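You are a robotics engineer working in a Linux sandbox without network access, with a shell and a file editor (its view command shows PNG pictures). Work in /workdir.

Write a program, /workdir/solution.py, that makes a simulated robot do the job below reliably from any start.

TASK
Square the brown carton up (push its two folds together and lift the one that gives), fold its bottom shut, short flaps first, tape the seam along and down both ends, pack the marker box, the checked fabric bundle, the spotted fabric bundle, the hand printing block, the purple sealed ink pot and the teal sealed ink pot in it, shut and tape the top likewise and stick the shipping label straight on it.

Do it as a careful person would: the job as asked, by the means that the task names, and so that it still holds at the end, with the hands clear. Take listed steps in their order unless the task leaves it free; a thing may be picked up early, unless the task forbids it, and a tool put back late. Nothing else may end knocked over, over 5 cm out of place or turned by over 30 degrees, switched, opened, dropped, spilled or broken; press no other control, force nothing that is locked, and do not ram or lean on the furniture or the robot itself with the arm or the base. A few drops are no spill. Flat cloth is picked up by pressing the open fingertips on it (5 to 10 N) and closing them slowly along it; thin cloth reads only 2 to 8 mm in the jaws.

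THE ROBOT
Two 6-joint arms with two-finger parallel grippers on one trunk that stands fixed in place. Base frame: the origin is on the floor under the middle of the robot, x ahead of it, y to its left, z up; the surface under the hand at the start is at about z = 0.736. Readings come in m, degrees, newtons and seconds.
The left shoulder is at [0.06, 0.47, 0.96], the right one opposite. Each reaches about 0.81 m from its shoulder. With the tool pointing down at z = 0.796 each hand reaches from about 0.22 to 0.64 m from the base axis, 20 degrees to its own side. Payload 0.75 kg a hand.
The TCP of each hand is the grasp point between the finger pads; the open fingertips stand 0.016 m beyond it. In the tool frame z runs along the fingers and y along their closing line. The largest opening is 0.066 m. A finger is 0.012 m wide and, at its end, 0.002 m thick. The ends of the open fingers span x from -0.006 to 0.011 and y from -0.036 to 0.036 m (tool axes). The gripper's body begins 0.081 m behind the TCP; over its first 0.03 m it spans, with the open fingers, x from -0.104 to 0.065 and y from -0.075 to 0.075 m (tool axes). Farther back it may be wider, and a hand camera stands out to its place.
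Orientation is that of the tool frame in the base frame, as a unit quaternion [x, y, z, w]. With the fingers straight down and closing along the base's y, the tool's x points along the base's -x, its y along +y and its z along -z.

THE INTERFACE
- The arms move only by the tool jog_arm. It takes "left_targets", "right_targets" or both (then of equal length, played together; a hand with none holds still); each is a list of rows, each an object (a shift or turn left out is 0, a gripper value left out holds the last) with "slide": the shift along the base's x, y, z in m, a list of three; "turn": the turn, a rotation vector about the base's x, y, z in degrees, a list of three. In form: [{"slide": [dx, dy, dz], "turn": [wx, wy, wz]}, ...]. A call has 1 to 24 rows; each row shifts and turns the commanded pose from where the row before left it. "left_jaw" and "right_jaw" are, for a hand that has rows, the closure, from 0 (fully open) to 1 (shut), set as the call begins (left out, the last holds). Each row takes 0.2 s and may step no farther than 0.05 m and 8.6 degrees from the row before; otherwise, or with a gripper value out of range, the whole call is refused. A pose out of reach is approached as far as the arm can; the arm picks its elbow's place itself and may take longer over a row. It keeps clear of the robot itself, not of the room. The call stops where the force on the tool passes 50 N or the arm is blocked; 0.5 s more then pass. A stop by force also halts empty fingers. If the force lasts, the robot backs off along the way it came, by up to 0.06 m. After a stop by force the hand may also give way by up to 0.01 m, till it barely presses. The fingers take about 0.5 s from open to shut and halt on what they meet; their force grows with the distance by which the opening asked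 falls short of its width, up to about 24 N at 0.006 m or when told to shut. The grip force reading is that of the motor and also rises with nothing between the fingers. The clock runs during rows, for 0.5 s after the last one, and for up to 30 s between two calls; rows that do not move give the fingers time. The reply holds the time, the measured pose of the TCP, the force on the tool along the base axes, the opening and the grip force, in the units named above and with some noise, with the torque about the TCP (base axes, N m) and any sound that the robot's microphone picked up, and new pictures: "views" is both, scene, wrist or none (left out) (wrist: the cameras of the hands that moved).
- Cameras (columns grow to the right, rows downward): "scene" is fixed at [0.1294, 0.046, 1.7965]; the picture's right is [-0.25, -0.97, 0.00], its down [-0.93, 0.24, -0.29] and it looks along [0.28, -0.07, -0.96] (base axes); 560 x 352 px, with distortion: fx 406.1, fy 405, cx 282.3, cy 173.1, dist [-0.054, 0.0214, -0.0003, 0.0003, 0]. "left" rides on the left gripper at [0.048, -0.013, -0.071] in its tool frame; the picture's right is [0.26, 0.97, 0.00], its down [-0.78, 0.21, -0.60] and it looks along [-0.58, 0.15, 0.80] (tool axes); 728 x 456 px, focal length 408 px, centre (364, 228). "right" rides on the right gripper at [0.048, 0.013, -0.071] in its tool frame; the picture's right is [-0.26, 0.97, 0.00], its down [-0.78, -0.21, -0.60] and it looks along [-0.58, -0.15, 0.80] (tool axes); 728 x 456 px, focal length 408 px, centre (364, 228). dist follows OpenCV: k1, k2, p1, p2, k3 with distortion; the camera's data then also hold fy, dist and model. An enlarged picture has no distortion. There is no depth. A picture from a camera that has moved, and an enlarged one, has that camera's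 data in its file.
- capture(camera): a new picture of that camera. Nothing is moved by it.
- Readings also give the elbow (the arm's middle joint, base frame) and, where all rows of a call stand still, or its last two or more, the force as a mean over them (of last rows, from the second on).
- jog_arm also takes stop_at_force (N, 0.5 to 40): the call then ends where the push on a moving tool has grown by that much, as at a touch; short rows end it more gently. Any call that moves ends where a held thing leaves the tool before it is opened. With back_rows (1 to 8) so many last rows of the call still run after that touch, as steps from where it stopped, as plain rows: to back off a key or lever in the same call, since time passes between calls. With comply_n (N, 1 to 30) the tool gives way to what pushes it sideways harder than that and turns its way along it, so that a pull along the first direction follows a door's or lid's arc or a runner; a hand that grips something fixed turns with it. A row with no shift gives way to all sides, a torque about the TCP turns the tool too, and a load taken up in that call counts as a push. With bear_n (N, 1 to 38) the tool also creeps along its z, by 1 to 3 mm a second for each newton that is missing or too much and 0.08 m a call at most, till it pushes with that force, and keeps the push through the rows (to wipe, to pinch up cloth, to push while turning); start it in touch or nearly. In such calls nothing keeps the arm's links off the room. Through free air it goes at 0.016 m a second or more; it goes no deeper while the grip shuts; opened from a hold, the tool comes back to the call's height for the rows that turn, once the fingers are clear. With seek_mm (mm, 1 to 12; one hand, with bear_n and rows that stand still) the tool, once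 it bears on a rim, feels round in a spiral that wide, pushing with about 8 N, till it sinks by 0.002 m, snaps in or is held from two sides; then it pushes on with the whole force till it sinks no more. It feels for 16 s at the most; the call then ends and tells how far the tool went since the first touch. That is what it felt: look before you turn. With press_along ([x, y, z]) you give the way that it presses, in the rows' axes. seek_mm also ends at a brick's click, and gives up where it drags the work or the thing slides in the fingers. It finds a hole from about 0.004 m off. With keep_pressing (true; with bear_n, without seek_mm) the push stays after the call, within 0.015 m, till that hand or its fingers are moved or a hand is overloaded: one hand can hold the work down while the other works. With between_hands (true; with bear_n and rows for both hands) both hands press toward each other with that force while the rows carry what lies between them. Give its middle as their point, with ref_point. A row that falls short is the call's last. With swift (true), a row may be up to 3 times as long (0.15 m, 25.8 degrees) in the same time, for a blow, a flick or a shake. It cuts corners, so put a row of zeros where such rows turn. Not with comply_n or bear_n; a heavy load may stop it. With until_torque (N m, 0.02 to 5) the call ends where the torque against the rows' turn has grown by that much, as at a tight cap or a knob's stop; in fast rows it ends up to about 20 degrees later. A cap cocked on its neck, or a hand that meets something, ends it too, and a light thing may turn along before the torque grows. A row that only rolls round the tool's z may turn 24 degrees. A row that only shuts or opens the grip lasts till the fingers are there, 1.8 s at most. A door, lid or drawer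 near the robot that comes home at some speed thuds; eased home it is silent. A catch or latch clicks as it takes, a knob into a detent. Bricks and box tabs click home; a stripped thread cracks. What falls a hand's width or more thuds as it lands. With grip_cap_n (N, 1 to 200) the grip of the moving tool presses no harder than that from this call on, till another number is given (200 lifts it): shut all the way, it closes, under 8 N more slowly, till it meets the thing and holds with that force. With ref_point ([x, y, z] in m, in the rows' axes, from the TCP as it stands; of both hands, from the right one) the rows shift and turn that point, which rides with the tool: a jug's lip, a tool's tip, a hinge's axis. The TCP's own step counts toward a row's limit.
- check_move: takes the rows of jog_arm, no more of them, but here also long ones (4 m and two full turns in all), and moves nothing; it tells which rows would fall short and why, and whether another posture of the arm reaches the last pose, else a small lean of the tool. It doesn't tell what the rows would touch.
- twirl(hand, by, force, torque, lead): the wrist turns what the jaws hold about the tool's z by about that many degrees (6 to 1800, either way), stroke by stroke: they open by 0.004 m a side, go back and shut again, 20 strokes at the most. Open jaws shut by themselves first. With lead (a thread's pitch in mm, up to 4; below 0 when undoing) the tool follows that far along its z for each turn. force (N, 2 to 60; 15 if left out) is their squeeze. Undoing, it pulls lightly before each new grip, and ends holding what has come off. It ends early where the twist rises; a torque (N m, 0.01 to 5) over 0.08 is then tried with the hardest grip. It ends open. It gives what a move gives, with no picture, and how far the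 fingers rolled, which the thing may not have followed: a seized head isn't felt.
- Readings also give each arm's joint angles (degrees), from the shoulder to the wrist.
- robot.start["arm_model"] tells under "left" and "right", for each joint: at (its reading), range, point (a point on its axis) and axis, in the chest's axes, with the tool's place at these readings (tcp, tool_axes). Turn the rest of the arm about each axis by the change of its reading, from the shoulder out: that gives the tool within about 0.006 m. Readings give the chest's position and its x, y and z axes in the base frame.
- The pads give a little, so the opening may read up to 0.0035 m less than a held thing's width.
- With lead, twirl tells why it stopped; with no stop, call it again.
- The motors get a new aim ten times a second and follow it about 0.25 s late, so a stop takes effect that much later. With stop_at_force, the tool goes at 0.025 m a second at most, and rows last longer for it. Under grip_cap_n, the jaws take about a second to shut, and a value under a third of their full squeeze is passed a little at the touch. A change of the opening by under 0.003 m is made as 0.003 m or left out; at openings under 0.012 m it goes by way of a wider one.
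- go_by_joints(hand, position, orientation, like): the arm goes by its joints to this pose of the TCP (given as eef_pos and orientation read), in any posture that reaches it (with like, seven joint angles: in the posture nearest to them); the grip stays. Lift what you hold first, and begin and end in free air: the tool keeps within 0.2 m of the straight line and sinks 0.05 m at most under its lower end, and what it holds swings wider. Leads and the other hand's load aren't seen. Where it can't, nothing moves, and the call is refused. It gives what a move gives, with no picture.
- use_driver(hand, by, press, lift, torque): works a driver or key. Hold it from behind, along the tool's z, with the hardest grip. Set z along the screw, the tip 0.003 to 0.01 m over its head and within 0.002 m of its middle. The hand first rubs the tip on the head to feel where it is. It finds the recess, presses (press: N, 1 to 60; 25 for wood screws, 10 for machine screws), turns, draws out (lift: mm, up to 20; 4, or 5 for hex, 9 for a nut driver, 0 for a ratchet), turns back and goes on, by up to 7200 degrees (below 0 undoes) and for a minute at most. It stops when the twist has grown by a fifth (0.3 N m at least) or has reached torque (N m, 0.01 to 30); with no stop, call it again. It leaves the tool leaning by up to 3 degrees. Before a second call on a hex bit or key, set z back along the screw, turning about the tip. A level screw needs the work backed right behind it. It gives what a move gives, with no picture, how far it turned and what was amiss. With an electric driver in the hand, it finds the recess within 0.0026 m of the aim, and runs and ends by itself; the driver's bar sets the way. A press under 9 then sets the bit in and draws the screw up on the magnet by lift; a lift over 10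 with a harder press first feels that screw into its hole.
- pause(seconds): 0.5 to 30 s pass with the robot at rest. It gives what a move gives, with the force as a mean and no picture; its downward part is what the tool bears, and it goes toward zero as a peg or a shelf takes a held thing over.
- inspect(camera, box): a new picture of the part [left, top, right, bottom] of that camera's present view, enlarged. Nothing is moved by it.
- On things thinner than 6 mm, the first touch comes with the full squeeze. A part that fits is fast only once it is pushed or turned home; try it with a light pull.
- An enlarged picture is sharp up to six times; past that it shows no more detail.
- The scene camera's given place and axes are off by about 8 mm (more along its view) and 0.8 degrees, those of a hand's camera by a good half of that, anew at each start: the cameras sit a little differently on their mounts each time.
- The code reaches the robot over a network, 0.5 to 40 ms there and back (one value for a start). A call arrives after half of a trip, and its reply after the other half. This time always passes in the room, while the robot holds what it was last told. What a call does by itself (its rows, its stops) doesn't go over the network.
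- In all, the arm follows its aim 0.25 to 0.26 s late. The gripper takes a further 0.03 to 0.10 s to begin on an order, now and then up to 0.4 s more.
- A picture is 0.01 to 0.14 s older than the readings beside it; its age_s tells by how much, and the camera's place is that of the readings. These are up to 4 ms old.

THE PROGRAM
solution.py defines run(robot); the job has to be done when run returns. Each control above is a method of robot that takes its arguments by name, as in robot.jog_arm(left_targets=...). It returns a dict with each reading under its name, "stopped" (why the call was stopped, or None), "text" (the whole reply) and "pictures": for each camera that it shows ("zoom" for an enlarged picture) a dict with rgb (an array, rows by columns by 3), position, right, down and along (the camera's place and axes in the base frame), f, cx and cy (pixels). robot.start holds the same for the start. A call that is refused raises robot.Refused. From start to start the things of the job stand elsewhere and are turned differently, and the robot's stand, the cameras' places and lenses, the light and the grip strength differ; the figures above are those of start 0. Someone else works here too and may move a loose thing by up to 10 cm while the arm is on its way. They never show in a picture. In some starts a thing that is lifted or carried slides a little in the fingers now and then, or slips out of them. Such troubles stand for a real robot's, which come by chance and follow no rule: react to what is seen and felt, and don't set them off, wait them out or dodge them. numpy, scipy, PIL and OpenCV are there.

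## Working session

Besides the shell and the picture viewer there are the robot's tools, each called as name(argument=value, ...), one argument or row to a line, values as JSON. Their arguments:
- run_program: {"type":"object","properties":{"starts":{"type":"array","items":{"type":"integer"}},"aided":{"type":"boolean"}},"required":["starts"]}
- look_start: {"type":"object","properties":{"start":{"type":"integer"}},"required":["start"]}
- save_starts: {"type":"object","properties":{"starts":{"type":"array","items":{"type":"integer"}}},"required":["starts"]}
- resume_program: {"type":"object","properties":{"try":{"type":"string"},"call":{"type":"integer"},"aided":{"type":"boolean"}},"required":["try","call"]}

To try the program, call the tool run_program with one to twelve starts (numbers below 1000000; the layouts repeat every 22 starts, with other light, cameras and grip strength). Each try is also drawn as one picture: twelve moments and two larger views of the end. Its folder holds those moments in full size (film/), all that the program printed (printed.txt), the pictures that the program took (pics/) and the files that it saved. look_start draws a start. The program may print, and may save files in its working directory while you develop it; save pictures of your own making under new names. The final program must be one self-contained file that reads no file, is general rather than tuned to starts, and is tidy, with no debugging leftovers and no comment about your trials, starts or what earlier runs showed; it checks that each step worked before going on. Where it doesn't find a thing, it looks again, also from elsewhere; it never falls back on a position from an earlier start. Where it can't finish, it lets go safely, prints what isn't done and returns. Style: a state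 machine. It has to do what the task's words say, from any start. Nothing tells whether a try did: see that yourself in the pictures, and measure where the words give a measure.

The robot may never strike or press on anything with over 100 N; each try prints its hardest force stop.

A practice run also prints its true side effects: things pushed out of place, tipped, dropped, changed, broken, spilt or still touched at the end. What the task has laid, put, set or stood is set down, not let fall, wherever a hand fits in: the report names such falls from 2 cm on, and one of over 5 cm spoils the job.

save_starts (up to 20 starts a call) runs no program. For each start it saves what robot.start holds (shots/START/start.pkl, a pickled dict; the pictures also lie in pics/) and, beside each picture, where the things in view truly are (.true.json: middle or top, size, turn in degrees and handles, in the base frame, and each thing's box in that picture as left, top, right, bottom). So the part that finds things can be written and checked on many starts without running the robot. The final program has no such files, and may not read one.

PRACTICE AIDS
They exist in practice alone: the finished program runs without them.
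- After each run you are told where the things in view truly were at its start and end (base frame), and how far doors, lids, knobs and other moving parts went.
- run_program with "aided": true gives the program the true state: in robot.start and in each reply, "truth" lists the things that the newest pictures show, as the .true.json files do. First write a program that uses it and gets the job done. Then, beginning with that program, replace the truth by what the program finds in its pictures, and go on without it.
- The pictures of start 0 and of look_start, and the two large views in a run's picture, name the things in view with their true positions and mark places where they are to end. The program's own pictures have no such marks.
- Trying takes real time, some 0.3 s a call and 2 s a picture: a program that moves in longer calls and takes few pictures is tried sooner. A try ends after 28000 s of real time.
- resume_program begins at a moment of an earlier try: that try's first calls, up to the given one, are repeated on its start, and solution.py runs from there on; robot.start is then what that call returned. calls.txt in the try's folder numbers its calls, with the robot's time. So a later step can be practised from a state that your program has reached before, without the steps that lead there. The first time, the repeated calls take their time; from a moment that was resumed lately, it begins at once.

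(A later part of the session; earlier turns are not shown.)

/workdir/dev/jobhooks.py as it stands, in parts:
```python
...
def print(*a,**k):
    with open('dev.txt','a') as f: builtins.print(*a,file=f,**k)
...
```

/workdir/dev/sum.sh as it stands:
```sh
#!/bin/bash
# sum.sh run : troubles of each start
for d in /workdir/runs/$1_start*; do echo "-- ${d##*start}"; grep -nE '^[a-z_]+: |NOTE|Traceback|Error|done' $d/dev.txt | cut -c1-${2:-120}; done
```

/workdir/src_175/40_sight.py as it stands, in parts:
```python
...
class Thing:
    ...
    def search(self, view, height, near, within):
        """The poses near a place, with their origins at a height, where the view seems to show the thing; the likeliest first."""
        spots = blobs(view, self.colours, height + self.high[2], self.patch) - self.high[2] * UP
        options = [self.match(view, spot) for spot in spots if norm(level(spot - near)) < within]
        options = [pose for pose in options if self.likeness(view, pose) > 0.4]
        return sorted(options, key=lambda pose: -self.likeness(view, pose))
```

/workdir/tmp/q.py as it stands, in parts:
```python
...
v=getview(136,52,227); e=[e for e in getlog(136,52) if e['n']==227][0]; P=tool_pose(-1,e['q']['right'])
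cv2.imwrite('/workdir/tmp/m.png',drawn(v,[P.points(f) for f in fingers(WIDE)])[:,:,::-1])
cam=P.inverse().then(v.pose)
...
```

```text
truly, parts that move: brown carton back bottom flap turns from 90 (shut) to 0 (open) degrees: 0 at the start, -9.2 to 90.3 on the way, 90.3 at the end; brown carton back wall turns from 90 (shut) to 0 (open) degrees: 178 at the start, 45 to 178 on the way, 92.3 at the end; brown carton front bottom flap turns from 90 (shut) to 0 (open) degrees: 0 at the start, -2.4 to 90.3 on the way, 90.3 at the end; brown carton left bottom flap turns from 90 (shut) to 0 (open) degrees: 0 at the start, 0 to 92.1 on the way, 90 at the end; brown carton left wall turns from 90 (shut) to 0 (open) degrees: 2 at the start, 2 to 135 on the way, 87.7 at the end; brown carton back top flap turns from 90 (shut) to 0 (open) degrees: 0 at the start, -0.7 to 0.3 on the way, 0.3 at the end; brown carton front top flap turns from 90 (shut) to 0 (open) degrees: 0 at the start, -1.3 to 1 on the way, 1 at the end; brown carton right top flap turns from 90 (shut) to 0 (open) degrees: -0 at the start, -0 to 1.1 on the way, 1.1 at the end

start 74: the program ran to its end; ended at 295 s after 200 calls; force stops 0; side effects: kit carton back bottom is still touched; kit carton front bottom is still touched; picture: runs/186_start74/film.png
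truly, at the start (base frame, m): brown carton middle [0.433, 0.107, 0.745], turned -84.0 degrees; marker box middle [0.584, 0.348, 0.753], turned -88.0 degrees; brown carton inside top [0.389, 0.102, 0.832], turned -84.0 degrees; checked fabric bundle middle [0.324, 0.387, 0.759], turned -79.0 degrees; spotted fabric bundle middle [0.468, 0.402, 0.759], turned -79.0 degrees; hand printing block middle [0.488, 0.303, 0.765], turned -76.0 degrees; sealed ink pot middle [0.309, 0.285, 0.764], turned -64.0 degrees; sealed ink pot middle [0.399, 0.294, 0.764], turned -64.0 degrees; shipping label middle [0.483, -0.431, 0.818], turned -84.0 degrees; brown carton back bottom flap middle [0.357, -0.072, 0.755], turned to 0.0 degrees (shut 90.0, open 0.0); tissue paper pack middle [0.503, 0.601, 0.758], turned -82.0 degrees; brown carton front bottom flap middle [0.34, 0.097, 0.745], turned to 0.0 degrees (shut 90.0, open 0.0); brown carton back wall middle [0.45, -0.062, 0.755], turned to 178.0 degrees (shut 90.0, open 0.0); brown carton left bottom flap middle [0.34, 0.133, 0.752], turned to 0.0 degrees (shut 90.0, open 0.0); brown carton left wall middle [0.429, 0.142, 0.752], turned to 2.0 degrees (shut 90.0, open 0.0); brown carton back top flap middle [0.544, -0.053, 0.755], turned to 0.0 degrees (shut 90.0, open 0.0)
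truly, at the end (base frame, m): brown carton middle [0.363, -0.117, 0.88], turned -39.0 degrees; marker box middle [0.584, 0.348, 0.753], turned -88.0 degrees; checked fabric bundle middle [0.324, 0.387, 0.759], turned -79.0 degrees; spotted fabric bundle middle [0.468, 0.402, 0.759], turned -79.0 degrees; hand printing block middle [0.488, 0.303, 0.765], turned -76.0 degrees; sealed ink pot middle [0.309, 0.285, 0.764], turned -64.0 degrees; sealed ink pot middle [0.399, 0.294, 0.764], turned -64.0 degrees; shipping label middle [0.483, -0.431, 0.818], turned -84.0 degrees; brown carton left bottom flap middle [0.359, -0.002, 0.926], turned to 90.0 degrees (shut 90.0, open 0.0); brown carton back bottom flap middle [0.45, -0.019, 0.93], turned to 90.3 degrees (shut 90.0, open 0.0); brown carton front bottom flap middle [0.391, -0.083, 0.93], turned to 90.3 degrees (shut 90.0, open 0.0); brown carton left wall middle [0.326, 0.026, 0.88], turned to 88.2 degrees (shut 90.0, open 0.0); brown carton back wall middle [0.478, 0.014, 0.88], turned to 91.8 degrees (shut 90.0, open 0.0); brown carton right bottom flap middle [0.482, -0.1, 0.926], turned to 90.0 degrees (shut 90.0, open 0.0); brown carton left top flap middle [0.326, 0.027, 0.79], turned to -1.2 degrees (shut 90.0, open 0.0); brown carton back top flap middle [0.478, 0.015, 0.786], turned to -0.5 degrees (shut 90.0, open 0.0)
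truly, parts that move: brown carton back bottom flap turns from 90 (shut) to 0 (open) degrees: 0 at the start, -10.9 to 90.3 on the way, 90.3 at the end; brown carton front bottom flap turns from 90 (shut) to 0 (open) degrees: 0 at the start, -0.6 to 90.3 on the way, 90.3 at the end; brown carton back wall turns from 90 (shut) to 0 (open) degrees: 178 at the start, 45 to 178 on the way, 91.8 at the end; brown carton left bottom flap turns from 90 (shut) to 0 (open) degrees: 0 at the start, 0 to 94.6 on the way, 90 at the end; brown carton left wall turns from 90 (shut) to 0 (open) degrees: 2 at the start, 2 to 135 on the way, 88.2 at the end; brown carton back top flap turns from 90 (shut) to 0 (open) degrees: 0 at the start, -0.7 to 1.4 on the way, -0.5 at the end; brown carton front top flap turns from 90 (shut) to 0 (open) degrees: 0 at the start, -1.4 to 2.7 on the way, 2.7 at the end; brown carton left top flap turns from 90 (shut) to 0 (open) degrees: 0 at the start, -1.2 to 0.2 on the way, -1.2 at the end

start 70: the program ran to its end; ended at 301 s after 210 calls; force stops 0; side effects: kit carton back bottom is still touched; kit carton front bottom is still touched; picture: runs/186_start70/film.png
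truly, at the start (base frame, m): brown carton middle [0.362, 0.085, 0.733], turned -79.0 degrees; marker box middle [0.574, 0.275, 0.741], turned -74.0 degrees; brown carton inside top [0.318, 0.076, 0.82], turned -79.0 degrees; checked fabric bundle middle [0.327, 0.35, 0.747], turned -76.0 degrees; spotted fabric bundle middle [0.5, 0.4, 0.747], turned -63.0 degrees; hand printing block middle [0.457, 0.276, 0.753], turned -64.0 degrees; sealed ink pot middle [0.289, 0.257, 0.752], turned -59.0 degrees; sealed ink pot middle [0.382, 0.287, 0.752], turned -81.0 degrees; shipping label middle [0.523, -0.508, 0.807], turned -67.0 degrees; brown carton back wall middle [0.396, -0.082, 0.743], turned to 178.0 degrees (shut 90.0, open 0.0); brown carton back bottom flap middle [0.304, -0.1, 0.743], turned to 0.0 degrees (shut 90.0, open 0.0); brown carton back top flap middle [0.488, -0.063, 0.743], turned to 0.0 degrees (shut 90.0, open 0.0); brown carton front bottom flap middle [0.27, 0.066, 0.733], turned to 0.0 degrees (shut 90.0, open 0.0); brown carton left wall middle [0.355, 0.119, 0.74], turned to 2.0 degrees (shut 90.0, open 0.0); brown carton left bottom flap middle [0.267, 0.101, 0.74], turned to 0.0 degrees (shut 90.0, open 0.0); brown carton front top flap middle [0.454, 0.103, 0.733], turned to 0.0 degrees (shut 90.0, open 0.0)
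truly, at the end (base frame, m): brown carton middle [0.359, -0.118, 0.868], turned -37.0 degrees; marker box middle [0.574, 0.275, 0.741], turned -74.0 degrees; brown carton inside top [0.412, -0.049, 0.913], turned -37.0 degrees; checked fabric bundle middle [0.327, 0.35, 0.747], turned -76.0 degrees; spotted fabric bundle middle [0.5, 0.4, 0.747], turned -63.0 degrees; hand printing block middle [0.457, 0.276, 0.753], turned -64.0 degrees; sealed ink pot middle [0.289, 0.257, 0.752], turned -59.0 degrees; sealed ink pot middle [0.382, 0.287, 0.752], turned -81.0 degrees; shipping label middle [0.523, -0.508, 0.807], turned -67.0 degrees; brown carton left bottom flap middle [0.351, -0.005, 0.915], turned to 90.0 degrees (shut 90.0, open 0.0); brown carton back bottom flap middle [0.443, -0.018, 0.918], turned to 90.3 degrees (shut 90.0, open 0.0); brown carton front bottom flap middle [0.386, -0.084, 0.918], turned to 90.3 degrees (shut 90.0, open 0.0); brown carton left wall middle [0.317, 0.022, 0.868], turned to 87.7 degrees (shut 90.0, open 0.0); brown carton back wall middle [0.469, 0.016, 0.868], turned to 92.3 degrees (shut 90.0, open 0.0); brown carton right bottom flap middle [0.478, -0.097, 0.915], turned to 90.0 degrees (shut 90.0, open 0.0); brown carton left top flap middle [0.317, 0.023, 0.778], turned to -1.1 degrees (shut 90.0, open 0.0)
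truly, parts that move: brown carton back wall turns from 90 (shut) to 0 (open) degrees: 178 at the start, 45 to 178 on the way, 92.3 at the end; brown carton back bottom flap turns from 90 (shut) to 0 (open) degrees: 0 at the start, -8 to 90.3 on the way, 90.3 at the end; brown carton back top flap turns from 90 (shut) to 0 (open) degrees: 0 at the start, -0.6 to 1.1 on the way, 0.8 at the end; brown carton front bottom flap turns from 90 (shut) to 0 (open) degrees: 0 at the start, -1.5 to 90.3 on the way, 90.3 at the end; brown carton left wall turns from 90 (shut) to 0 (open) degrees: 2 at the start, 2 to 135 on the way, 87.7 at the end; brown carton left bottom flap turns from 90 (shut) to 0 (open) degrees: 0 at the start, 0 to 93.6 on the way, 90 at the end; brown carton front top flap turns from 90 (shut) to 0 (open) degrees: 0 at the start, -3 to 1 on the way, 0.1 at the end; brown carton left top flap turns from 90 (shut) to 0 (open) degrees: 0 at the start, -1.1 to 0.2 on the way, -1.1 at the end

start 1037: the program ran to its end; ended at 305 s after 215 calls; force stops 0; side effects: kit carton back bottom is still touched; kit carton front bottom is still touched; picture: runs/186_start1037/film.png
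truly, at the start (base frame, m): brown carton middle [0.456, 0.062, 0.742], turned -102.0 degrees; marker box middle [0.657, 0.293, 0.751], turned -104.0 degrees; brown carton inside top [0.412, 0.071, 0.829], turned -102.0 degrees; checked fabric bundle middle [0.325, 0.412, 0.757], turned -70.0 degrees; spotted fabric bundle middle [0.51, 0.44, 0.757], turned -100.0 degrees; hand printing block middle [0.497, 0.31, 0.762], turned -96.0 degrees; sealed ink pot middle [0.335, 0.31, 0.761], turned -51.0 degrees; sealed ink pot middle [0.427, 0.311, 0.761], turned -79.0 degrees; shipping label middle [0.462, -0.485, 0.816], turned -81.0 degrees; brown carton left bottom flap middle [0.375, 0.115, 0.749], turned to 0.0 degrees (shut 90.0, open 0.0); brown carton back bottom flap middle [0.33, -0.085, 0.752], turned to 0.0 degrees (shut 90.0, open 0.0); brown carton left wall middle [0.463, 0.097, 0.749], turned to 2.0 degrees (shut 90.0, open 0.0); brown carton front bottom flap middle [0.364, 0.081, 0.742], turned to 0.0 degrees (shut 90.0, open 0.0); brown carton back wall middle [0.421, -0.104, 0.752], turned to 178.0 degrees (shut 90.0, open 0.0); brown carton left top flap middle [0.551, 0.078, 0.749], turned to 0.0 degrees (shut 90.0, open 0.0); brown carton front top flap middle [0.548, 0.043, 0.742], turned to 0.0 degrees (shut 90.0, open 0.0)
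truly, at the end (base frame, m): brown carton middle [0.36, -0.114, 0.877], turned -39.0 degrees; marker box middle [0.657, 0.293, 0.751], turned -104.0 degrees; brown carton inside top [0.414, -0.047, 0.922], turned -39.0 degrees; checked fabric bundle middle [0.325, 0.412, 0.757], turned -70.0 degrees; spotted fabric bundle middle [0.51, 0.44, 0.757], turned -100.0 degrees; hand printing block middle [0.497, 0.31, 0.762], turned -96.0 degrees; sealed ink pot middle [0.335, 0.31, 0.761], turned -51.0 degrees; sealed ink pot middle [0.427, 0.311, 0.761], turned -79.0 degrees; shipping label middle [0.462, -0.485, 0.816], turned -81.0 degrees; brown carton left bottom flap middle [0.354, 0.001, 0.924], turned to 90.0 degrees (shut 90.0, open 0.0); brown carton back bottom flap middle [0.445, -0.016, 0.928], turned to 90.3 degrees (shut 90.0, open 0.0); brown carton front bottom flap middle [0.387, -0.081, 0.928], turned to 90.3 degrees (shut 90.0, open 0.0); brown carton left wall middle [0.321, 0.029, 0.877], turned to 88.4 degrees (shut 90.0, open 0.0); brown carton back wall middle [0.472, 0.018, 0.877], turned to 91.6 degrees (shut 90.0, open 0.0); brown carton right bottom flap middle [0.478, -0.097, 0.924], turned to 90.0 degrees (shut 90.0, open 0.0); brown carton left top flap middle [0.321, 0.029, 0.787], turned to -1.2 degrees (shut 90.0, open 0.0)
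truly, parts that move: brown carton left bottom flap turns from 90 (shut) to 0 (open) degrees: 0 at the start, 0 to 95.5 on the way, 90 at the end; brown carton back bottom flap turns from 90 (shut) to 0 (open) degrees: 0 at the start, -9.4 to 90.3 on the way, 90.3 at the end; brown carton left wall turns from 90 (shut) to 0 (open) degrees: 2 at the start, 2 to 135 on the way, 88.4 at the end; brown carton front bottom flap turns from 90 (shut) to 0 (open) degrees: 0 at the start, -1.7 to 90.3 on the way, 90.3 at the end; brown carton back wall turns from 90 (shut) to 0 (open) degrees: 178 at the start, 45 to 178 on the way, 91.6 at the end; brown carton left top flap turns from 90 (shut) to 0 (open) degrees: 0 at the start, -1.2 to 0.2 on the way, -1.2 at the end; brown carton front top flap turns from 90 (shut) to 0 (open) degrees: 0 at the start, -2.7 to 0.2 on the way, -1.6 at the end; brown carton back top flap turns from 90 (shut) to 0 (open) degrees: 0 at the start, -0.7 to 1.1 on the way, 0.3 at the end

start 1005: the program ran to its end; ended at 305 s after 210 calls; force stops 0; side effects: kit carton back bottom is still touched; kit carton front bottom is still touched; picture: runs/186_start1005/film.png
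truly, at the start (base frame, m): brown carton middle [0.468, 0.003, 0.737], turned -96.0 degrees; marker box middle [0.664, 0.209, 0.745], turned -100.0 degrees; brown carton inside top [0.423, 0.007, 0.823], turned -96.0 degrees; checked fabric bundle middle [0.417, 0.299, 0.751], turned -91.0 degrees; spotted fabric bundle middle [0.561, 0.285, 0.751], turned -91.0 degrees; hand printing block middle [0.561, 0.184, 0.756], turned -88.0 degrees; sealed ink pot middle [0.382, 0.202, 0.755], turned -76.0 degrees; sealed ink pot middle [0.472, 0.193, 0.755], turned -76.0 degrees; shipping label middle [0.41, -0.534, 0.81], turned -96.0 degrees; brown carton front bottom flap middle [0.374, 0.012, 0.737], turned to 0.0 degrees (shut 90.0, open 0.0); brown carton back bottom flap middle [0.358, -0.157, 0.747], turned to 0.0 degrees (shut 90.0, open 0.0); brown carton left bottom flap middle [0.382, 0.046, 0.744], turned to 0.0 degrees (shut 90.0, open 0.0); brown carton left wall middle [0.471, 0.038, 0.744], turned to 2.0 degrees (shut 90.0, open 0.0); brown carton back wall middle [0.451, -0.166, 0.747], turned to 178.0 degrees (shut 90.0, open 0.0); brown carton left top flap middle [0.561, 0.029, 0.744], turned to 0.0 degrees (shut 90.0, open 0.0); brown carton front top flap middle [0.561, -0.007, 0.737], turned to 0.0 degrees (shut 90.0, open 0.0)
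truly, at the end (base frame, m): brown carton middle [0.354, -0.112, 0.871], turned -39.0 degrees; marker box middle [0.664, 0.209, 0.745], turned -100.0 degrees; brown carton inside top [0.408, -0.044, 0.916], turned -39.0 degrees; checked fabric bundle middle [0.417, 0.299, 0.751], turned -91.0 degrees; spotted fabric bundle middle [0.561, 0.285, 0.751], turned -91.0 degrees; hand printing block middle [0.561, 0.184, 0.756], turned -88.0 degrees; sealed ink pot middle [0.382, 0.202, 0.755], turned -76.0 degrees; sealed ink pot middle [0.472, 0.193, 0.755], turned -76.0 degrees; shipping label middle [0.41, -0.534, 0.81], turned -96.0 degrees; brown carton left bottom flap middle [0.348, 0.002, 0.918], turned to 90.0 degrees (shut 90.0, open 0.0); brown carton back bottom flap middle [0.44, -0.014, 0.922], turned to 90.3 degrees (shut 90.0, open 0.0); brown carton front bottom flap middle [0.381, -0.078, 0.922], turned to 90.3 degrees (shut 90.0, open 0.0); brown carton left wall middle [0.316, 0.03, 0.871], turned to 87.7 degrees (shut 90.0, open 0.0); brown carton back wall middle [0.467, 0.02, 0.871], turned to 92.3 degrees (shut 90.0, open 0.0); brown carton right bottom flap middle [0.473, -0.094, 0.918], turned to 90.0 degrees (shut 90.0, open 0.0); brown carton left top flap middle [0.315, 0.031, 0.782], turned to -0.9 degrees (shut 90.0, open 0.0)
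truly, parts that move: brown carton front bottom flap turns from 90 (shut) to 0 (open) degrees: 0 at the start, -1.7 to 90.3 on the way, 90.3 at the end; brown carton back bottom flap turns from 90 (shut) to 0 (open) degrees: 0 at the start, -9 to 90.3 on the way, 90.3 at the end; brown carton left bottom flap turns from 90 (shut) to 0 (open) degrees: 0 at the start, -0.1 to 94.3 on the way, 90 at the end; brown carton left wall turns from 90 (shut) to 0 (open) degrees: 2 at the start, 2 to 131.6 on the way, 87.7 at the end; brown carton back wall turns from 90 (shut) to 0 (open) degrees: 178 at the start, 48.4 to 178 on the way, 92.3 at the end; brown carton left top flap turns from 90 (shut) to 0 (open) degrees: 0 at the start, -0.9 to 0.2 on the way, -0.9 at the end; brown carton front top flap turns from 90 (shut) to 0 (open) degrees: 0 at the start, -0.9 to 1.4 on the way, -0.3 at the end; brown carton back top flap turns from 90 (shut) to 0 (open) degrees: 0 at the start, -6 to 0.7 on the way, 0.3 at the end

start 84: the program ran to its end; ended at 297 s after 206 calls; force stops 0; side effects: kit carton back bottom is still touched; kit carton front bottom is still touched; picture: runs/186_start84/film.png
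truly, at the start (base frame, m): brown carton middle [0.445, 0.008, 0.736], turned -95.0 degrees; marker box middle [0.64, 0.216, 0.744], turned -99.0 degrees; brown carton inside top [0.401, 0.012, 0.822], turned -95.0 degrees; checked fabric bundle middle [0.392, 0.304, 0.75], turned -90.0 degrees; spotted fabric bundle middle [0.536, 0.291, 0.75], turned -90.0 degrees; hand printing block middle [0.537, 0.191, 0.755], turned -87.0 degrees; sealed ink pot middle [0.358, 0.207, 0.754], turned -75.0 degrees; sealed ink pot middle [0.448, 0.199, 0.754], turned -75.0 degrees; shipping label middle [0.39, -0.529, 0.809], turned -95.0 degrees; brown carton back bottom flap middle [0.336, -0.152, 0.745], turned to 0.0 degrees (shut 90.0, open 0.0); brown carton front bottom flap middle [0.352, 0.017, 0.736], turned to 0.0 degrees (shut 90.0, open 0.0); brown carton left bottom flap middle [0.359, 0.052, 0.742], turned to 0.0 degrees (shut 90.0, open 0.0); brown carton back wall middle [0.429, -0.161, 0.745], turned to 178.0 degrees (shut 90.0, open 0.0); brown carton left wall middle [0.448, 0.043, 0.742], turned to 2.0 degrees (shut 90.0, open 0.0); brown carton back top flap middle [0.523, -0.169, 0.745], turned to 0.0 degrees (shut 90.0, open 0.0); brown carton front top flap middle [0.539, 0.0, 0.736], turned to 0.0 degrees (shut 90.0, open 0.0)
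truly, at the end (base frame, m): brown carton middle [0.357, -0.115, 0.87], turned -40.0 degrees; marker box middle [0.64, 0.216, 0.744], turned -99.0 degrees; brown carton inside top [0.413, -0.049, 0.915], turned -40.0 degrees; checked fabric bundle middle [0.392, 0.304, 0.75], turned -90.0 degrees; spotted fabric bundle middle [0.536, 0.291, 0.75], turned -90.0 degrees; hand printing block middle [0.537, 0.191, 0.755], turned -87.0 degrees; sealed ink pot middle [0.358, 0.207, 0.754], turned -75.0 degrees; sealed ink pot middle [0.448, 0.199, 0.754], turned -75.0 degrees; shipping label middle [0.39, -0.529, 0.809], turned -95.0 degrees; brown carton left bottom flap middle [0.354, -0.001, 0.917], turned to 90.0 degrees (shut 90.0, open 0.0); brown carton back bottom flap middle [0.445, -0.018, 0.921], turned to 90.3 degrees (shut 90.0, open 0.0); brown carton front bottom flap middle [0.385, -0.082, 0.921], turned to 90.3 degrees (shut 90.0, open 0.0); brown carton left wall middle [0.321, 0.028, 0.87], turned to 88.3 degrees (shut 90.0, open 0.0); brown carton back wall middle [0.472, 0.015, 0.87], turned to 91.7 degrees (shut 90.0, open 0.0); brown carton right bottom flap middle [0.476, -0.1, 0.917], turned to 90.0 degrees (shut 90.0, open 0.0); brown carton left top flap middle [0.321, 0.029, 0.78], turned to -1.2 degrees (shut 90.0, open 0.0)
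truly, parts that move: brown carton back bottom flap turns from 90 (shut) to 0 (open) degrees: 0 at the start, -11.8 to 90.3 on the way, 90.3 at the end; brown carton front bottom flap turns from 90 (shut) to 0 (open) degrees: 0 at the start, -0.4 to 90.3 on the way, 90.3 at the end; brown carton left bottom flap turns from 90 (shut) to 0 (open) degrees: 0 at the start, 0 to 90.9 on the way, 90 at the end; brown carton back wall turns from 90 (shut) to 0 (open) degrees: 178 at the start, 45 to 178 on the way, 91.7 at the end; brown carton left wall turns from 90 (shut) to 0 (open) degrees: 2 at the start, 2 to 135 on the way, 88.3 at the end; brown carton back top flap turns from 90 (shut) to 0 (open) degrees: 0 at the start, -0.8 to 2.5 on the way, 0.9 at the end; brown carton front top flap turns from 90 (shut) to 0 (open) degrees: 0 at the start, -2.1 to 1.7 on the way, 1.7 at the end; brown carton right wall turns from 90 (shut) to 0 (open) degrees: 2 at the start, 2 to 135 on the way, 88.3 at the end

start 85: the program ran to its end; ended at 295 s after 205 calls; force stops 0; side effects: kit carton back bottom is still touched; kit carton front bottom is still touched; picture: runs/186_start85/film.png
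truly, at the start (base frame, m): brown carton middle [0.453, 0.072, 0.745], turned -89.0 degrees; marker box middle [0.623, 0.3, 0.753], turned -93.0 degrees; brown carton inside top [0.408, 0.071, 0.832], turned -89.0 degrees; checked fabric bundle middle [0.367, 0.36, 0.759], turned -84.0 degrees; spotted fabric bundle middle [0.512, 0.363, 0.759], turned -84.0 degrees; hand printing block middle [0.524, 0.263, 0.765], turned -81.0 degrees; sealed ink pot middle [0.344, 0.26, 0.764], turned -69.0 degrees; sealed ink pot middle [0.434, 0.262, 0.764], turned -69.0 degrees; shipping label middle [0.459, -0.468, 0.818], turned -89.0 degrees; brown carton back bottom flap middle [0.362, -0.1, 0.755], turned to 0.0 degrees (shut 90.0, open 0.0); brown carton back wall middle [0.456, -0.098, 0.755], turned to 178.0 degrees (shut 90.0, open 0.0); brown carton front bottom flap middle [0.359, 0.07, 0.745], turned to 0.0 degrees (shut 90.0, open 0.0); brown carton left bottom flap middle [0.362, 0.105, 0.752], turned to 0.0 degrees (shut 90.0, open 0.0); brown carton left wall middle [0.452, 0.107, 0.752], turned to 2.0 degrees (shut 90.0, open 0.0); brown carton back top flap middle [0.55, -0.096, 0.755], turned to 0.0 degrees (shut 90.0, open 0.0); brown carton front top flap middle [0.547, 0.074, 0.745], turned to 0.0 degrees (shut 90.0, open 0.0)
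truly, at the end (base frame, m): brown carton middle [0.359, -0.111, 0.88], turned -38.0 degrees; marker box middle [0.623, 0.3, 0.753], turned -93.0 degrees; brown carton inside top [0.412, -0.042, 0.924], turned -38.0 degrees; checked fabric bundle middle [0.367, 0.36, 0.759], turned -84.0 degrees; spotted fabric bundle middle [0.512, 0.363, 0.759], turned -84.0 degrees; hand printing block middle [0.524, 0.263, 0.765], turned -81.0 degrees; sealed ink pot middle [0.344, 0.26, 0.764], turned -69.0 degrees; sealed ink pot middle [0.434, 0.262, 0.764], turned -69.0 degrees; shipping label middle [0.459, -0.468, 0.818], turned -89.0 degrees; brown carton left bottom flap middle [0.352, 0.003, 0.926], turned to 90.0 degrees (shut 90.0, open 0.0); brown carton back bottom flap middle [0.444, -0.012, 0.93], turned to 90.3 degrees (shut 90.0, open 0.0); brown carton front bottom flap middle [0.386, -0.076, 0.93], turned to 90.3 degrees (shut 90.0, open 0.0); brown carton left wall middle [0.319, 0.031, 0.88], turned to 87.7 degrees (shut 90.0, open 0.0); brown carton back wall middle [0.471, 0.022, 0.88], turned to 92.3 degrees (shut 90.0, open 0.0); brown carton right bottom flap middle [0.478, -0.091, 0.926], turned to 90.0 degrees (shut 90.0, open 0.0); brown carton left top flap middle [0.318, 0.031, 0.79], turned to -1.2 degrees (shut 90.0, open 0.0)
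truly, parts that move: brown carton back bottom flap turns from 90 (shut) to 0 (open) degrees: 0 at the start, -8.4 to 90.3 on the way, 90.3 at the end; brown carton back wall turns from 90 (shut) to 0 (open) degrees: 178 at the start, 45 to 178 on the way, 92.3 at the end; brown carton front bottom flap turns from 90 (shut) to 0 (open) degrees: 0 at the start, -2.4 to 90.3 on the way, 90.3 at the end; brown carton left bottom flap turns from 90 (shut) to 0 (open) degrees: 0 at the start, -0.2 to 90.5 on the way, 90 at the end; brown carton left wall turns from 90 (shut) to 0 (open) degrees: 2 at the start, 2 to 135 on the way, 87.7 at the end; brown carton back top flap turns from 90 (shut) to 0 (open) degrees: 0 at the start, -0.7 to 0.7 on the way, 0.7 at the end; brown carton front top flap turns from 90 (shut) to 0 (open) degrees: 0 at the start, -1.1 to 0 on the way, -0.3 at the end; brown carton right bottom flap turns from 90 (shut) to 0 (open) degrees: -0 at the start, -1.7 to 90 on the way, 90 at the end

start 80: the program ran to its end; ended at 320 s after 221 calls; force stops 0; side effects: kit carton back bottom is still touched; kit carton front bottom is still touched; picture: runs/186_start80/film.png
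truly, at the start (base frame, m): brown carton middle [0.394, 0.055, 0.732], turned -79.0 degrees; marker box middle [0.598, 0.288, 0.74], turned -90.0 degrees; brown carton inside top [0.35, 0.047, 0.819], turned -79.0 degrees; checked fabric bundle middle [0.323, 0.401, 0.746], turned -91.0 degrees; spotted fabric bundle middle [0.456, 0.374, 0.746], turned -105.0 degrees; hand printing block middle [0.506, 0.279, 0.752], turned -73.0 degrees; sealed ink pot middle [0.312, 0.257, 0.751], turned -92.0 degrees; sealed ink pot middle [0.402, 0.264, 0.751], turned -65.0 degrees; shipping label middle [0.498, -0.502, 0.805], turned -89.0 degrees; brown carton front bottom flap middle [0.302, 0.038, 0.732], turned to 0.0 degrees (shut 90.0, open 0.0); brown carton left bottom flap middle [0.299, 0.073, 0.739], turned to 0.0 degrees (shut 90.0, open 0.0); brown carton back bottom flap middle [0.334, -0.129, 0.742], turned to 0.0 degrees (shut 90.0, open 0.0); brown carton left wall middle [0.387, 0.09, 0.739], turned to 2.0 degrees (shut 90.0, open 0.0); brown carton back wall middle [0.426, -0.112, 0.742], turned to 178.0 degrees (shut 90.0, open 0.0); tissue paper pack middle [0.519, 0.576, 0.745], turned -83.0 degrees; brown carton left top flap middle [0.476, 0.107, 0.739], turned to 0.0 degrees (shut 90.0, open 0.0)
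truly, at the end (base frame, m): brown carton middle [0.357, -0.108, 0.867], turned -38.0 degrees; marker box middle [0.598, 0.288, 0.74], turned -90.0 degrees; brown carton inside top [0.41, -0.04, 0.911], turned -38.0 degrees; checked fabric bundle middle [0.323, 0.401, 0.746], turned -91.0 degrees; spotted fabric bundle middle [0.456, 0.374, 0.746], turned -105.0 degrees; hand printing block middle [0.506, 0.279, 0.752], turned -73.0 degrees; sealed ink pot middle [0.312, 0.257, 0.751], turned -92.0 degrees; sealed ink pot middle [0.402, 0.264, 0.751], turned -65.0 degrees; shipping label middle [0.498, -0.502, 0.805], turned -89.0 degrees; brown carton left bottom flap middle [0.35, 0.007, 0.913], turned to 90.0 degrees (shut 90.0, open 0.0); brown carton back bottom flap middle [0.441, -0.008, 0.917], turned to 90.3 degrees (shut 90.0, open 0.0); brown carton front bottom flap middle [0.383, -0.074, 0.917], turned to 90.3 degrees (shut 90.0, open 0.0); brown carton left wall middle [0.316, 0.034, 0.867], turned to 88.3 degrees (shut 90.0, open 0.0); brown carton back wall middle [0.468, 0.026, 0.867], turned to 91.7 degrees (shut 90.0, open 0.0); brown carton right bottom flap middle [0.475, -0.089, 0.913], turned to 90.0 degrees (shut 90.0, open 0.0); brown carton left top flap middle [0.316, 0.035, 0.777], turned to -1.2 degrees (shut 90.0, open 0.0)
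truly, parts that move: brown carton front bottom flap turns from 90 (shut) to 0 (open) degrees: 0 at the start, -1.3 to 90.3 on the way, 90.3 at the end; brown carton left bottom flap turns from 90 (shut) to 0 (open) degrees: 0 at the start, 0 to 90.2 on the way, 90 at the end; brown carton back bottom flap turns from 90 (shut) to 0 (open) degrees: 0 at the start, -11.4 to 90.3 on the way, 90.3 at the end; brown carton left wall turns from 90 (shut) to 0 (open) degrees: 2 at the start, 2 to 135 on the way, 88.3 at the end; brown carton back wall turns from 90 (shut) to 0 (open) degrees: 178 at the start, 45 to 178 on the way, 91.7 at the end; brown carton left top flap turns from 90 (shut) to 0 (open) degrees: 0 at the start, -1.3 to 0.2 on the way, -1.2 at the end; brown carton front top flap turns from 90 (shut) to 0 (open) degrees: 0 at the start, -0.6 to 1.8 on the way, 1.8 at the end; brown carton back top flap turns from 90 (shut) to 0 (open) degrees: 0 at the start, -0.8 to 1 on the way, 0.8 at the end

start 60: the program ran to its end; ended at 296 s after 199 calls; force stops 0; side effects: kit carton back bottom is still touched; kit carton front bottom is still touched; picture: runs/186_start60/film.png
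truly, at the start (base frame, m): brown carton middle [0.451, 0.044, 0.735], turned -92.0 degrees; marker box middle [0.633, 0.264, 0.743], turned -96.0 degrees; brown carton inside top [0.407, 0.046, 0.821], turned -92.0 degrees; checked fabric bundle middle [0.381, 0.337, 0.749], turned -87.0 degrees; spotted fabric bundle middle [0.526, 0.332, 0.749], turned -87.0 degrees; hand printing block middle [0.532, 0.232, 0.754], turned -84.0 degrees; sealed ink pot middle [0.352, 0.238, 0.753], turned -72.0 degrees; sealed ink pot middle [0.442, 0.235, 0.753], turned -72.0 degrees; shipping label middle [0.429, -0.495, 0.808], turned -92.0 degrees; brown carton back bottom flap middle [0.352, -0.122, 0.744], turned to 0.0 degrees (shut 90.0, open 0.0); brown carton front bottom flap middle [0.358, 0.047, 0.735], turned to 0.0 degrees (shut 90.0, open 0.0); brown carton back wall middle [0.446, -0.125, 0.744], turned to 178.0 degrees (shut 90.0, open 0.0); brown carton left bottom flap middle [0.363, 0.082, 0.741], turned to 0.0 degrees (shut 90.0, open 0.0); brown carton left wall middle [0.452, 0.08, 0.741], turned to 2.0 degrees (shut 90.0, open 0.0); brown carton back top flap middle [0.54, -0.128, 0.744], turned to 0.0 degrees (shut 90.0, open 0.0); brown carton left top flap middle [0.542, 0.077, 0.741], turned to 0.0 degrees (shut 90.0, open 0.0)
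truly, at the end (base frame, m): brown carton middle [0.364, -0.117, 0.869], turned -38.0 degrees; marker box middle [0.633, 0.264, 0.743], turned -96.0 degrees; brown carton inside top [0.417, -0.048, 0.914], turned -38.0 degrees; checked fabric bundle middle [0.381, 0.337, 0.749], turned -87.0 degrees; spotted fabric bundle middle [0.526, 0.332, 0.749], turned -87.0 degrees; hand printing block middle [0.532, 0.232, 0.754], turned -84.0 degrees; sealed ink pot middle [0.352, 0.238, 0.753], turned -72.0 degrees; sealed ink pot middle [0.442, 0.235, 0.753], turned -72.0 degrees; shipping label middle [0.429, -0.495, 0.808], turned -92.0 degrees; brown carton left bottom flap middle [0.356, -0.002, 0.916], turned to 90.0 degrees (shut 90.0, open 0.0); brown carton back bottom flap middle [0.448, -0.017, 0.92], turned to 90.3 degrees (shut 90.0, open 0.0); brown carton front bottom flap middle [0.39, -0.083, 0.92], turned to 90.3 degrees (shut 90.0, open 0.0); brown carton left wall middle [0.323, 0.025, 0.869], turned to 88.3 degrees (shut 90.0, open 0.0); brown carton back wall middle [0.474, 0.017, 0.869], turned to 91.7 degrees (shut 90.0, open 0.0); brown carton right bottom flap middle [0.482, -0.097, 0.916], turned to 90.0 degrees (shut 90.0, open 0.0); brown carton left top flap middle [0.322, 0.026, 0.779], turned to -1.2 degrees (shut 90.0, open 0.0)
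truly, parts that move: brown carton back bottom flap turns from 90 (shut) to 0 (open) degrees: 0 at the start, -9.7 to 90.3 on the way, 90.3 at the end; brown carton front bottom flap turns from 90 (shut) to 0 (open) degrees: 0 at the start, -0.7 to 90.3 on the way, 90.3 at the end; brown carton back wall turns from 90 (shut) to 0 (open) degrees: 178 at the start, 45 to 178 on the way, 91.7 at the end; brown carton left bottom flap turns from 90 (shut) to 0 (open) degrees: 0 at the start, 0 to 92.5 on the way, 90 at the end; brown carton left wall turns from 90 (shut) to 0 (open) degrees: 2 at the start, 2 to 135 on the way, 88.3 at the end; brown carton back top flap turns from 90 (shut) to 0 (open) degrees: 0 at the start, -0.6 to 1.9 on the way, 1.9 at the end; brown carton left top flap turns from 90 (shut) to 0 (open) degrees: 0 at the start, -1.2 to 0.2 on the way, -1.2 at the end; brown carton front top flap turns from 90 (shut) to 0 (open) degrees: 0 at the start, -1 to 2.2 on the way, 2.1 at the end

start 105: the program ran to its end; ended at 302 s after 212 calls; force stops 0; side effects: kit carton back bottom is still touched; kit carton front bottom is still touched; picture: runs/186_start105/film.png
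truly, at the start (base frame, m): brown carton middle [0.421, -0.04, 0.736], turned -84.0 degrees; marker box middle [0.666, 0.229, 0.744], turned -85.0 degrees; brown carton inside top [0.377, -0.045, 0.823], turned -84.0 degrees; checked fabric bundle middle [0.398, 0.3, 0.75], turned -62.0 degrees; spotted fabric bundle middle [0.549, 0.275, 0.75], turned -67.0 degrees; hand printing block middle [0.58, 0.154, 0.756], turned -113.0 degrees; sealed ink pot middle [0.391, 0.181, 0.755], turned -66.0 degrees; sealed ink pot middle [0.472, 0.196, 0.755], turned -102.0 degrees; shipping label middle [0.41, -0.586, 0.809], turned -67.0 degrees; brown carton left wall middle [0.418, -0.005, 0.743], turned to 2.0 degrees (shut 90.0, open 0.0); brown carton left top flap middle [0.507, 0.004, 0.743], turned to 0.0 degrees (shut 90.0, open 0.0); brown carton left bottom flap middle [0.328, -0.015, 0.743], turned to 0.0 degrees (shut 90.0, open 0.0); brown carton front bottom flap middle [0.328, -0.051, 0.736], turned to 0.0 degrees (shut 90.0, open 0.0); brown carton front top flap middle [0.515, -0.03, 0.736], turned to 0.0 degrees (shut 90.0, open 0.0); brown carton back bottom flap middle [0.347, -0.22, 0.746], turned to 0.0 degrees (shut 90.0, open 0.0); brown carton back wall middle [0.44, -0.209, 0.746], turned to 178.0 degrees (shut 90.0, open 0.0)
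truly, at the end (base frame, m): brown carton middle [0.36, -0.113, 0.871], turned -40.0 degrees; marker box middle [0.666, 0.229, 0.744], turned -85.0 degrees; checked fabric bundle middle [0.398, 0.3, 0.75], turned -62.0 degrees; spotted fabric bundle middle [0.549, 0.275, 0.75], turned -67.0 degrees; hand printing block middle [0.58, 0.154, 0.756], turned -113.0 degrees; sealed ink pot middle [0.391, 0.181, 0.755], turned -66.0 degrees; sealed ink pot middle [0.472, 0.196, 0.755], turned -102.0 degrees; shipping label middle [0.41, -0.586, 0.809], turned -67.0 degrees; brown carton left bottom flap middle [0.356, 0.003, 0.917], turned to 90.0 degrees (shut 90.0, open 0.0); brown carton back bottom flap middle [0.446, -0.014, 0.921], turned to 90.3 degrees (shut 90.0, open 0.0); brown carton front bottom flap middle [0.388, -0.08, 0.921], turned to 90.3 degrees (shut 90.0, open 0.0); brown carton left wall middle [0.323, 0.031, 0.871], turned to 88.9 degrees (shut 90.0, open 0.0); brown carton back wall middle [0.473, 0.019, 0.871], turned to 91.1 degrees (shut 90.0, open 0.0); brown carton right bottom flap middle [0.478, -0.097, 0.917], turned to 90.0 degrees (shut 90.0, open 0.0); brown carton left top flap middle [0.322, 0.031, 0.781], turned to -1.2 degrees (shut 90.0, open 0.0); brown carton back top flap middle [0.473, 0.019, 0.777], turned to 0.4 degrees (shut 90.0, open 0.0)
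truly, parts that move: brown carton left wall turns from 90 (shut) to 0 (open) degrees: 2 at the start, 2 to 135 on the way, 88.9 at the end; brown carton left top flap turns from 90 (shut) to 0 (open) degrees: 0 at the start, -1.2 to 0.2 on the way, -1.2 at the end; brown carton left bottom flap turns from 90 (shut) to 0 (open) degrees: 0 at the start, 0 to 92.3 on the way, 90 at the end; brown carton front bottom flap turns from 90 (shut) to 0 (open) degrees: 0 at the start, -1.5 to 90.3 on the way, 90.3 at the end; brown carton front top flap turns from 90 (shut) to 0 (open) degrees: 0 at the start, -0.3 to 3 on the way, 2.7 at the end; brown carton back bottom flap turns from 90 (shut) to 0 (open) degrees: 0 at the start, -9.3 to 90.3 on the way, 90.3 at the end; brown carton back wall turns from 90 (shut) to 0 (open) degrees: 178 at the start, 45 to 178 on the way, 91.1 at the end; brown carton back top flap turns from 90 (shut) to 0 (open) degrees: 0 at the start, -0.6 to 1 on the way, 0.4 at the end
```

```bash
cd /workdir && dev/sum.sh 186 | tr '\n' ' '; echo; for d in runs/186_start*; do echo -n "${d##*start}: "; sed -n '/fold_right/,/carry_over/p' $d/dev.txt | grep rlag | python3 -c "
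import sys,re
o=[]
for l in sys.stdin:
    rb=re.search(r'rb(\d+)',l); bb=re.search(r'bb(\d+)',l); op=float(re.search(r'op (\S+)',l)[1]); w=re.search(r'wall (\S+)',l)[1]
    o.append(f\"{rb[1] if rb else 90}/{bb[1] if bb else 0}\")
print(*o,'wall',w,'op',op)"; done
```

```text
-- 1005 35:Not done: fold and tape its bottom; turn it over; pack the marker box; pack the checked fabric bundle; pack the spott -- 1037 37:Not done: fold and tape its bottom; turn it over; pack the marker box; pack the checked fabric bundle; pack the spott -- 105 38:Not done: fold and tape its bottom; turn it over; pack the marker box; pack the checked fabric bundle; pack the spott -- 60 32:Not done: fold and tape its bottom; turn it over; pack the marker box; pack the checked fabric bundle; pack the spott -- 70 35:Not done: fold and tape its bottom; turn it over; pack the marker box; pack the checked fabric bundle; pack the spott -- 74 32:Not done: fold and tape its bottom; turn it over; pack the marker box; pack the checked fabric bundle; pack the spott -- 80 32:Not done: fold and tape its bottom; turn it over; pack the marker box; pack the checked fabric bundle; pack the spott -- 82 32:Not done: fold and tape its bottom; turn it over; pack the marker box; pack the checked fabric bundle; pack the spott -- 84 32:Not done: fold and tape its bottom; turn it over; pack the marker box; pack the checked fabric bundle; pack the spott -- 85 32:Not done: fold and tape its bottom; turn it over; pack the marker box; pack the checked fabric bundle; pack the spott -- 86 35:Not done: fold and tape its bottom; turn it over; pack the marker box; pack the checked fabric bundle; pack the spott -- 91 35:Not done: fold and tape its bottom; turn it over; pack the marker box; pack the checked fabric bundle; pack the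 spott 
1005: 83/0 87/15 87/7 88/15 91/44 89/44 wall 87.8 op 0.0032
1037: 83/0 84/16 86/8 87/18 88/44 88/44 wall 88.8 op 0.0031
105: 82/0 83/16 86/8 86/8 86/18 86/8 86/19 89/46 88/46 wall 89.1 op 0.0027
60: 87/15 92/45 89/45 wall 87.7 op 0.0029
70: 83/0 85/15 86/7 86/15 92/44 88/45 wall 88.5 op 0.0034
74: 87/16 96/46 89/47 wall 87.7 op 0.0042
80: 85/16 88/44 88/44 wall 88.4 op 0.0026
82: 87/16 90/45 88/46 wall 88.2 op 0.0027
84: 87/17 92/45 89/46 wall 88.0 op 0.0027
85: 89/16 90/42 89/42 wall 87.7 op 0.0031
86: 82/0 83/16 88/7 88/17 89/42 88/42 wall 88.6 op 0.0032
91: 82/0 83/15 88/6 89/16 92/44 89/45 wall 87.8 op 0.0027
```

```bash
cd /workdir && cat src/*.py > solution.py && python3 - <<'EOF'
import cv2,glob,numpy as np
ims=[]
for st in [104]+list(range(106,116)):
    f=sorted(glob.glob(f'runs/175_start{st}/pics/*_zoom.png'),key=lambda s:int(s.split('/')[-1].split('_')[0]))[-1]
    im=cv2.imread(f); im=cv2.resize(im,(480,int(480*im.shape[0]/im.shape[1])))
    cv2.putText(im,str(st),(5,22),0,0.8,(0,255,255),2); ims.append(im)
h=max(i.shape[0] for i in ims); ims=[np.pad(i,((0,h-i.shape[0]),(0,0),(0,0))) for i in ims]+[np.zeros((h,480,3),np.uint8)]
cv2.imwrite('tmp/m.png',np.vstack([np.hstack(ims[i:i+4]) for i in range(0,12,4)]))
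EOF
sed -n '/def check_tape/,/def carry_between/p' src/60_job.py
```

```text
    def check_tape(self):
        """Look at the seam from above, and at both ends with the hands."""
        rig, view = self.rig, self.see_carton(SHUT_FLAPS)
        if tape_contrast(view, self.carton.lid, SEAM).min() < 0.05:
            raise Trouble("the tape does not cover the seam")
        rig.swing({arm: posture(arm.side, self.carton.before_end(arm.side)) for arm in rig.arms}, jaws=dict.fromkeys(rig.arms, WIDE))
        ends = [tape_contrast(rig.look(arm), self.carton.end(arm.side), (0.014, 0.03)) for arm in rig.arms]
        rig.park(*rig.arms)
        if np.min(ends) < 0.06:
            raise Trouble("the tape does not go down both ends")
        self.end_stage()
        return self.take_label if self.carton.upright else self.turn_straight

    # ---- turning the carton over

    def carry_between(self, hold, way, push, bend, folds=SHUT_FLAPS):
```

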